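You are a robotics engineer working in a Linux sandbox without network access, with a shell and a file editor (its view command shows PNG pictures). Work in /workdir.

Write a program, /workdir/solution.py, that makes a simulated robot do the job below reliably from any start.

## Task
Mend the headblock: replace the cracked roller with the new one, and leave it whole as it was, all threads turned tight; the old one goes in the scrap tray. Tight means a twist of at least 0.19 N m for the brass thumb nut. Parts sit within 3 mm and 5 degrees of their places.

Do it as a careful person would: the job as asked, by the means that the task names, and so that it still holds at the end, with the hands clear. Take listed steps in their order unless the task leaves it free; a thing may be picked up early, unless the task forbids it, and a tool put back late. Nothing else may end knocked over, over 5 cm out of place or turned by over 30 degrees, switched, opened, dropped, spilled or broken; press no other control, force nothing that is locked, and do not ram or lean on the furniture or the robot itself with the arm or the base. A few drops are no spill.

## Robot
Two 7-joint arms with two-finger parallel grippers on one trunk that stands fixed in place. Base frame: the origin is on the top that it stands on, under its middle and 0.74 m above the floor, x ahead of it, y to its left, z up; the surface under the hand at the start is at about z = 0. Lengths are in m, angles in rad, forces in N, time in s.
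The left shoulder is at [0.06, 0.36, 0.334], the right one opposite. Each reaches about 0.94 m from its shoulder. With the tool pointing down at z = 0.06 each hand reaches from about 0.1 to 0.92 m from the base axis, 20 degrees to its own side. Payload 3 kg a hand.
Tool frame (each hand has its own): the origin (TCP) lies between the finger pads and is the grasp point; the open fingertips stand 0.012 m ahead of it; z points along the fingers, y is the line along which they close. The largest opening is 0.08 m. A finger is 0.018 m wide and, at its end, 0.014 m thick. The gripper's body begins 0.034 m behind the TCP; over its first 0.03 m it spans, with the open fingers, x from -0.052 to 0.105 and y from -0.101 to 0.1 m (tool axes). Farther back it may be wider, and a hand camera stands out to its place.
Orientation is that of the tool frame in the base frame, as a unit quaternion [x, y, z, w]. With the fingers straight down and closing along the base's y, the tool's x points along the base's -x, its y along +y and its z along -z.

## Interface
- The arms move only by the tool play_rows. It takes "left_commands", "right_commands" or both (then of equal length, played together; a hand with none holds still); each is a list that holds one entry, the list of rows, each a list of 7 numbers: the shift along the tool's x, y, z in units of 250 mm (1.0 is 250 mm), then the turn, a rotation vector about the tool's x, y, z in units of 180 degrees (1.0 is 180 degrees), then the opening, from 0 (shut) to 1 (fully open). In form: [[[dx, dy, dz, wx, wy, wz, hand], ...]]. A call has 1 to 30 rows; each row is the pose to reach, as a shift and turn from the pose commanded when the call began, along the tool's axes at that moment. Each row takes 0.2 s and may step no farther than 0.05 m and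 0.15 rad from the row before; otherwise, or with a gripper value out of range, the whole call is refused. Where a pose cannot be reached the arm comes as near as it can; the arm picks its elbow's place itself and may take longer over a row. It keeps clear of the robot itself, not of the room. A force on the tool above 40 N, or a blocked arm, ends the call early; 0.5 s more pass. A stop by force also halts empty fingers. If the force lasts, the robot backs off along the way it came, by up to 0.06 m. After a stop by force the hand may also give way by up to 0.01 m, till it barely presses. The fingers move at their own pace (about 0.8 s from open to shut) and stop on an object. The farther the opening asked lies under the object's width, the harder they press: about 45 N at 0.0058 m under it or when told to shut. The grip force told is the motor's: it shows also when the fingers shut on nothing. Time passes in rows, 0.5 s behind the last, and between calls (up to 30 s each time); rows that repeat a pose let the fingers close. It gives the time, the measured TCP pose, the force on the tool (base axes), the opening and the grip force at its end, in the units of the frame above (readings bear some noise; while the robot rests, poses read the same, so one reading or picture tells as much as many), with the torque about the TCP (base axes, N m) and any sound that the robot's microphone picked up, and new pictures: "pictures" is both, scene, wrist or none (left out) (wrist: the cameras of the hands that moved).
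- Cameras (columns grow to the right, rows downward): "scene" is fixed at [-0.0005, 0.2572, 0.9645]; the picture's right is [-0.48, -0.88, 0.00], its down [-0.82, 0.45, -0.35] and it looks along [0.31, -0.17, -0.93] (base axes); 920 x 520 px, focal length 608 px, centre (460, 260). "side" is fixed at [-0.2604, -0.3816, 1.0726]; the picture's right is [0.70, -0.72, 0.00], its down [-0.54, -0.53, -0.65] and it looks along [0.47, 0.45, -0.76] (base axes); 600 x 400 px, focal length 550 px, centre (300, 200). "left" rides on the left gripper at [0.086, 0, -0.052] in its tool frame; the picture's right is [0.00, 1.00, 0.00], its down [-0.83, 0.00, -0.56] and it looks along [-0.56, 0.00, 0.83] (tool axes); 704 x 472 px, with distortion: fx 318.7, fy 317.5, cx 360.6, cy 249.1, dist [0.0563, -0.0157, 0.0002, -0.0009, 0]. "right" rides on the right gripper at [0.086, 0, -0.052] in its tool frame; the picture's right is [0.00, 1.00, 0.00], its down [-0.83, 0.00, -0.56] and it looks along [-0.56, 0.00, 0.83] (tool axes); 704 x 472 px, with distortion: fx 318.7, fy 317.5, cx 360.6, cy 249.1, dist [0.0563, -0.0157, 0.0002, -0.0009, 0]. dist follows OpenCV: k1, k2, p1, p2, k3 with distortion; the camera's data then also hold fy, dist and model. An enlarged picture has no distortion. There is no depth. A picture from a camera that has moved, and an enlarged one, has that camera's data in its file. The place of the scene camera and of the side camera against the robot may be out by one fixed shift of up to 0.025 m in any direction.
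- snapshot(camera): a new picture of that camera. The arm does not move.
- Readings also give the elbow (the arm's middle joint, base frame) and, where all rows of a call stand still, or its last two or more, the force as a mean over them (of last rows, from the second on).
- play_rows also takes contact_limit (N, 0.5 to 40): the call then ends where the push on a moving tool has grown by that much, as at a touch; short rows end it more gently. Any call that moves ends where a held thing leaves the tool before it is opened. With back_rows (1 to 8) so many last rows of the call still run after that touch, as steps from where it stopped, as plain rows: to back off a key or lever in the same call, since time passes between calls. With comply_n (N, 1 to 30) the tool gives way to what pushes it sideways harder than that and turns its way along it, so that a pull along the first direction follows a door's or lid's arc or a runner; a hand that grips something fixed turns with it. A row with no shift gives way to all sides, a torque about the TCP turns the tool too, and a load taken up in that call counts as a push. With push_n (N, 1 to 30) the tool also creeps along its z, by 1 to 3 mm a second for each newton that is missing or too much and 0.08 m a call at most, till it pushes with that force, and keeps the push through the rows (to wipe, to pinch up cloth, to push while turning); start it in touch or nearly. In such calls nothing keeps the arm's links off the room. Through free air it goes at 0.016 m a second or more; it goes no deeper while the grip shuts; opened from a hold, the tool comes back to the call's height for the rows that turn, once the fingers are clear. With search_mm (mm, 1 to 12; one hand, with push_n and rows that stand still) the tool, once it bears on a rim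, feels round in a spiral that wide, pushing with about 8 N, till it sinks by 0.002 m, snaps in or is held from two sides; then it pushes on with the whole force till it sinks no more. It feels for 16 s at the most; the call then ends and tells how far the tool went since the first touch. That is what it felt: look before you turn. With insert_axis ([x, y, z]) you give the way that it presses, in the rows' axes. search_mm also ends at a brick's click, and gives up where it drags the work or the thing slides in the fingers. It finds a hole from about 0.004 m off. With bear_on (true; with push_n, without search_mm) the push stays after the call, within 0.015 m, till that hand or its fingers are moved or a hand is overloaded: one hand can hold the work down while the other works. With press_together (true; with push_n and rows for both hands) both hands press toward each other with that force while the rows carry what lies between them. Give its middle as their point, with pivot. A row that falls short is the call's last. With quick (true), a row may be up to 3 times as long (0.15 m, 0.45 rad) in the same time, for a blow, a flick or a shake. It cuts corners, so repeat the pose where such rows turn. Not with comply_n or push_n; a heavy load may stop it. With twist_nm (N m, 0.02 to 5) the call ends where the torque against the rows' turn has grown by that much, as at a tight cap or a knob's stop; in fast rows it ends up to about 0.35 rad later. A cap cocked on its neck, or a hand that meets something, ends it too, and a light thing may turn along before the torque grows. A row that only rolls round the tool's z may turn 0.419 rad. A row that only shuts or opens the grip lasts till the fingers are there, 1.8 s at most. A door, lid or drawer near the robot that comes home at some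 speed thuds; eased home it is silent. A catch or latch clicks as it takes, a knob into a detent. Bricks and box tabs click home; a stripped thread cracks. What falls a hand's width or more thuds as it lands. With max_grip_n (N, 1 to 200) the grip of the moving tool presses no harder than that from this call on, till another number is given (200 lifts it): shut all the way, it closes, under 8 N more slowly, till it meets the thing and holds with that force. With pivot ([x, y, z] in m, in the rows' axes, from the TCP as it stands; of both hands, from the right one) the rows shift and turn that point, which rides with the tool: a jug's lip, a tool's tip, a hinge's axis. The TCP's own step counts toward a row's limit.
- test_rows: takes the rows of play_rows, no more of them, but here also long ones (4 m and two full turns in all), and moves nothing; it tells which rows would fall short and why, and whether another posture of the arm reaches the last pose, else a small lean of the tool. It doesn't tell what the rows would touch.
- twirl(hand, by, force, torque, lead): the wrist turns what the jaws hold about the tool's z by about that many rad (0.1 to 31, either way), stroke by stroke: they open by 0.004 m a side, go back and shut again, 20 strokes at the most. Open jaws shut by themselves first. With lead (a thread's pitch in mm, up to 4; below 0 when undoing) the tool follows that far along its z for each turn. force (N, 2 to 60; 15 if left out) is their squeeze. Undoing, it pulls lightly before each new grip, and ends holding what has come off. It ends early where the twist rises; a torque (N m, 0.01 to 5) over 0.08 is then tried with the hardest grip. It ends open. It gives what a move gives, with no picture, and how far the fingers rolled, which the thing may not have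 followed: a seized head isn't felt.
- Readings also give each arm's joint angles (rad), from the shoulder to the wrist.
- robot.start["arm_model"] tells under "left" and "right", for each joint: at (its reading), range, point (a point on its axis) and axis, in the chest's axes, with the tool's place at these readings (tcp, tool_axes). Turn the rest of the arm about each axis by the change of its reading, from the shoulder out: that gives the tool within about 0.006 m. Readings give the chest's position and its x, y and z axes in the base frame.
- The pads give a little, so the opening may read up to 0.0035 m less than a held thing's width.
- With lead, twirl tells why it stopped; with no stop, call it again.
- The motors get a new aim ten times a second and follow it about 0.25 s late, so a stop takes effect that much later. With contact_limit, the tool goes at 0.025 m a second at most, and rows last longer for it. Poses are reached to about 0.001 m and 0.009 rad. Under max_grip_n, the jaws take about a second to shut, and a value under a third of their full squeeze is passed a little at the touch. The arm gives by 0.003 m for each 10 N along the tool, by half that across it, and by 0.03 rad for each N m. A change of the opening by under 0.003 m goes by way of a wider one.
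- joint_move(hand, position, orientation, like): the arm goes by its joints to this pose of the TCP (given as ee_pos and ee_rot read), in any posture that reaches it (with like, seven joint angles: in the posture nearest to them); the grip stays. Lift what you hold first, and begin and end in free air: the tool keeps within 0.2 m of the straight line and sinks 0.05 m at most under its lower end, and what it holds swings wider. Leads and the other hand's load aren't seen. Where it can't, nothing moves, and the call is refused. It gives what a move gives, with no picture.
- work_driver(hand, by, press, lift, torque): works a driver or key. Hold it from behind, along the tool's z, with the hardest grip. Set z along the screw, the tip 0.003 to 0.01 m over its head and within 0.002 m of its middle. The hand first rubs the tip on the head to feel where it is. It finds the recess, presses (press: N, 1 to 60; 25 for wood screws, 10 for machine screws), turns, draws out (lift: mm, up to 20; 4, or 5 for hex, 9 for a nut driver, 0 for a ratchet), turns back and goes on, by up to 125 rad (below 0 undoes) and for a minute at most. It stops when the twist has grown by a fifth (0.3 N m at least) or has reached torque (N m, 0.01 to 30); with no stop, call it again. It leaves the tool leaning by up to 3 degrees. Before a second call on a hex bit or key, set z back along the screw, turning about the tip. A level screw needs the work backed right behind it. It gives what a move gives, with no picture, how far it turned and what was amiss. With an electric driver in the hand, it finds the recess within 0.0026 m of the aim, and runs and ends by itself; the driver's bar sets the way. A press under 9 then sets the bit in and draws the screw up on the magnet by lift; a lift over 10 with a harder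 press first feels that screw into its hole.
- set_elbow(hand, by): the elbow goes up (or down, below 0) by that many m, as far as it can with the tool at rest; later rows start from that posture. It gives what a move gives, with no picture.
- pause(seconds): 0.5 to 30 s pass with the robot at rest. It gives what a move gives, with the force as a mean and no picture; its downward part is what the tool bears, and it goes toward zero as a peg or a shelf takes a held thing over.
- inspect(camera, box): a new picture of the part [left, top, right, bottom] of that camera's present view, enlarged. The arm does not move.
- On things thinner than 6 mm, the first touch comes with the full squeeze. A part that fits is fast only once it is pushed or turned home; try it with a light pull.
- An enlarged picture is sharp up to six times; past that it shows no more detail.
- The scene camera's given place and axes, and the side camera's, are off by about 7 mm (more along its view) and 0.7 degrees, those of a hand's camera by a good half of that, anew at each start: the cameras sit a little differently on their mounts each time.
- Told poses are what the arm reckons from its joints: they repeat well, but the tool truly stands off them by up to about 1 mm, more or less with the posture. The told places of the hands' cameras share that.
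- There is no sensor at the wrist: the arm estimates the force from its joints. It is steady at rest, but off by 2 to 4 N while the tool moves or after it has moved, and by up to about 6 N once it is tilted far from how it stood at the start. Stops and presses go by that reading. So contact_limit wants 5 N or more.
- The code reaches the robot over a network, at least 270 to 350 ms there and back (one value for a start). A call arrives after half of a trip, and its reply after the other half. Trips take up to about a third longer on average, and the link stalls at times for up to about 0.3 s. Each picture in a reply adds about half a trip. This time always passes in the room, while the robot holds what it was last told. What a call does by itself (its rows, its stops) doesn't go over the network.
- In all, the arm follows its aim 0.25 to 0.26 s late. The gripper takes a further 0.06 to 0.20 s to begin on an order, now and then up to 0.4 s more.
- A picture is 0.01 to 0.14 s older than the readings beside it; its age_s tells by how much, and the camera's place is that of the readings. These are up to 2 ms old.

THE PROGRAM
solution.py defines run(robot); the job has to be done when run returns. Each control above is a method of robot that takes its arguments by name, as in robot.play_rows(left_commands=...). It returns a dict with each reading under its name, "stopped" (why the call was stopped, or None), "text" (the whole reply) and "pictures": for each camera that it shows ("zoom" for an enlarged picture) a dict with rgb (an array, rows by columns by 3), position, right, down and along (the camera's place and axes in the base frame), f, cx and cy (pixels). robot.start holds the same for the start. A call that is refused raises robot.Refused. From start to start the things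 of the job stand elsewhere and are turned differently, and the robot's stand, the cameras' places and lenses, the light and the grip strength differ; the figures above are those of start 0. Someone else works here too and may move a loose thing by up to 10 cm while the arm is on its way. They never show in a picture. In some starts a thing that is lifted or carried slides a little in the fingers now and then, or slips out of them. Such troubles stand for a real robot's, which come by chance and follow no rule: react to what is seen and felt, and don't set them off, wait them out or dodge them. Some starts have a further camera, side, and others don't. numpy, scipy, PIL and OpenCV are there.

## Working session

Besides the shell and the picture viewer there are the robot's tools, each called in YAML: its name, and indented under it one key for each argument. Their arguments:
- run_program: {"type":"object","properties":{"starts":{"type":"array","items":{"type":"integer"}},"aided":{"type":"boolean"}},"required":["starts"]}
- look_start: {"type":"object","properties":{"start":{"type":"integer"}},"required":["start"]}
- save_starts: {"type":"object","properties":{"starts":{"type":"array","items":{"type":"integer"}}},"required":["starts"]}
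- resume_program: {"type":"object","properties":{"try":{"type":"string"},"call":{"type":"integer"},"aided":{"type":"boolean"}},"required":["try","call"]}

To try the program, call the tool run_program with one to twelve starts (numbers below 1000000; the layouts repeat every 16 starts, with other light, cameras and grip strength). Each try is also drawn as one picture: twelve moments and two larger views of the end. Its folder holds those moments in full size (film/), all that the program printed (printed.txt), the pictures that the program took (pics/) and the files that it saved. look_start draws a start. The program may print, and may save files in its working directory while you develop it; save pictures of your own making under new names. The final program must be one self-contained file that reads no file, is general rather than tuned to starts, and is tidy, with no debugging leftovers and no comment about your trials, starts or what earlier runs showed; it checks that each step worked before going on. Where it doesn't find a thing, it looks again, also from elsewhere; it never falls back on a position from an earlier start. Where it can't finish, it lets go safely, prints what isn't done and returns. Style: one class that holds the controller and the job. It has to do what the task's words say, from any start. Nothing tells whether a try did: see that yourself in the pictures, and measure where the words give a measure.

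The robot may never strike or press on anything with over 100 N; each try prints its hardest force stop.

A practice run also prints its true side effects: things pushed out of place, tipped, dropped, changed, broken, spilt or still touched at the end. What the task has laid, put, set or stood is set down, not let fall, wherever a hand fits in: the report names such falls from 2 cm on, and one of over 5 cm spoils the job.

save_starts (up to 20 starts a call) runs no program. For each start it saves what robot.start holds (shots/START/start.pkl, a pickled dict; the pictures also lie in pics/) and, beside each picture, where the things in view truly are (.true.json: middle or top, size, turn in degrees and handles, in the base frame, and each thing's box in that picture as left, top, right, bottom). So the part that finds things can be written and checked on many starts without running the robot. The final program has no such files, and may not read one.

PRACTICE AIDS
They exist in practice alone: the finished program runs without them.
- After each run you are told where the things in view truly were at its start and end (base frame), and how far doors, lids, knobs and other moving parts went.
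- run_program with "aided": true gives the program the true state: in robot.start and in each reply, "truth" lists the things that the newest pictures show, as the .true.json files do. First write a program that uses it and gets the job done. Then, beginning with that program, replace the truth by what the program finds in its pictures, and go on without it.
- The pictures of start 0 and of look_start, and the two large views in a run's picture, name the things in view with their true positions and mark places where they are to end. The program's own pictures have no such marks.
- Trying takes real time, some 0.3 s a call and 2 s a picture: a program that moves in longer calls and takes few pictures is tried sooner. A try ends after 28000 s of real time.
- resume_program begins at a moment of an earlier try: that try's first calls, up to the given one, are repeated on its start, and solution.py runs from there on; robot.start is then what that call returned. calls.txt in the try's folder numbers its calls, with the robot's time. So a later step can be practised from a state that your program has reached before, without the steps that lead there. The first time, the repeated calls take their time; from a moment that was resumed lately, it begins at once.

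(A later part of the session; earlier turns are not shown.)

View /workdir/tmp/a.png

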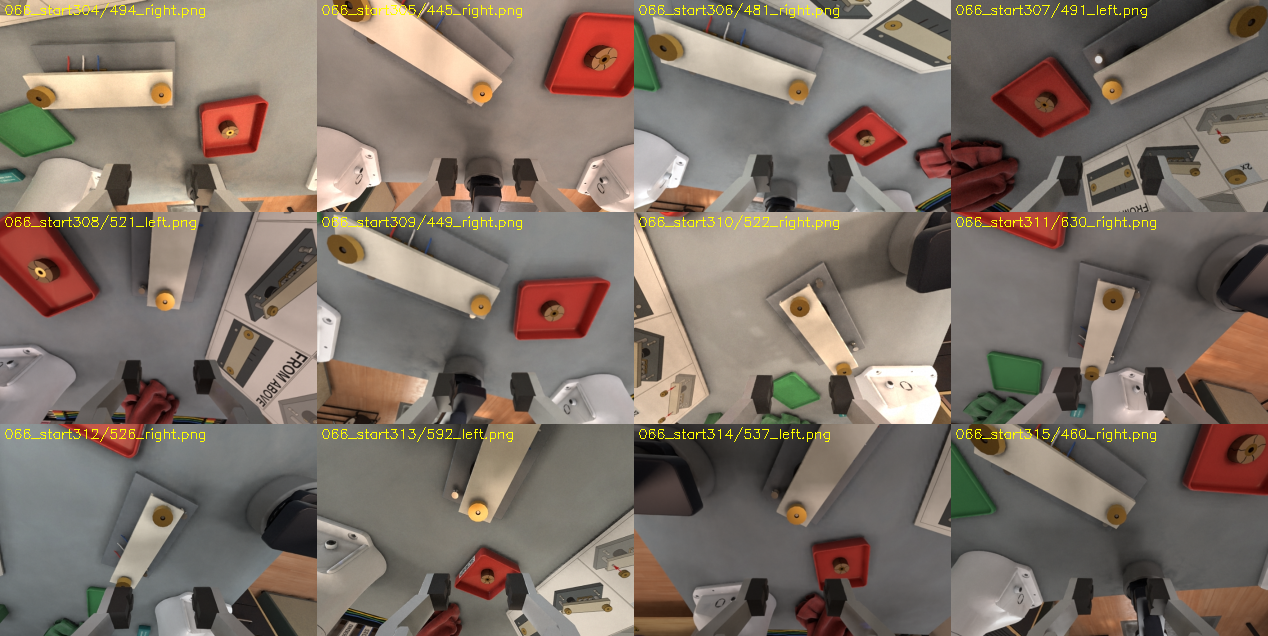

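```bash
cd /workdir && cmp solution.py dev_bak_066/solution_final.py && echo "identical to the tested build" && python3 -m py_compile solution.py && echo compiles && wc -l solution.py && grep -nE "open\(|pickle|np\.load|imread|imwrite|truth" solution.py | head; ls
```

```text
identical to the tested build
compiles
1896 solution.py
__pycache__
dev
dev_bak_052
dev_bak_057
dev_bak_059
dev_bak_063
dev_bak_065
dev_bak_066
pics
runs
shots
solution.py
start0
tmp
```

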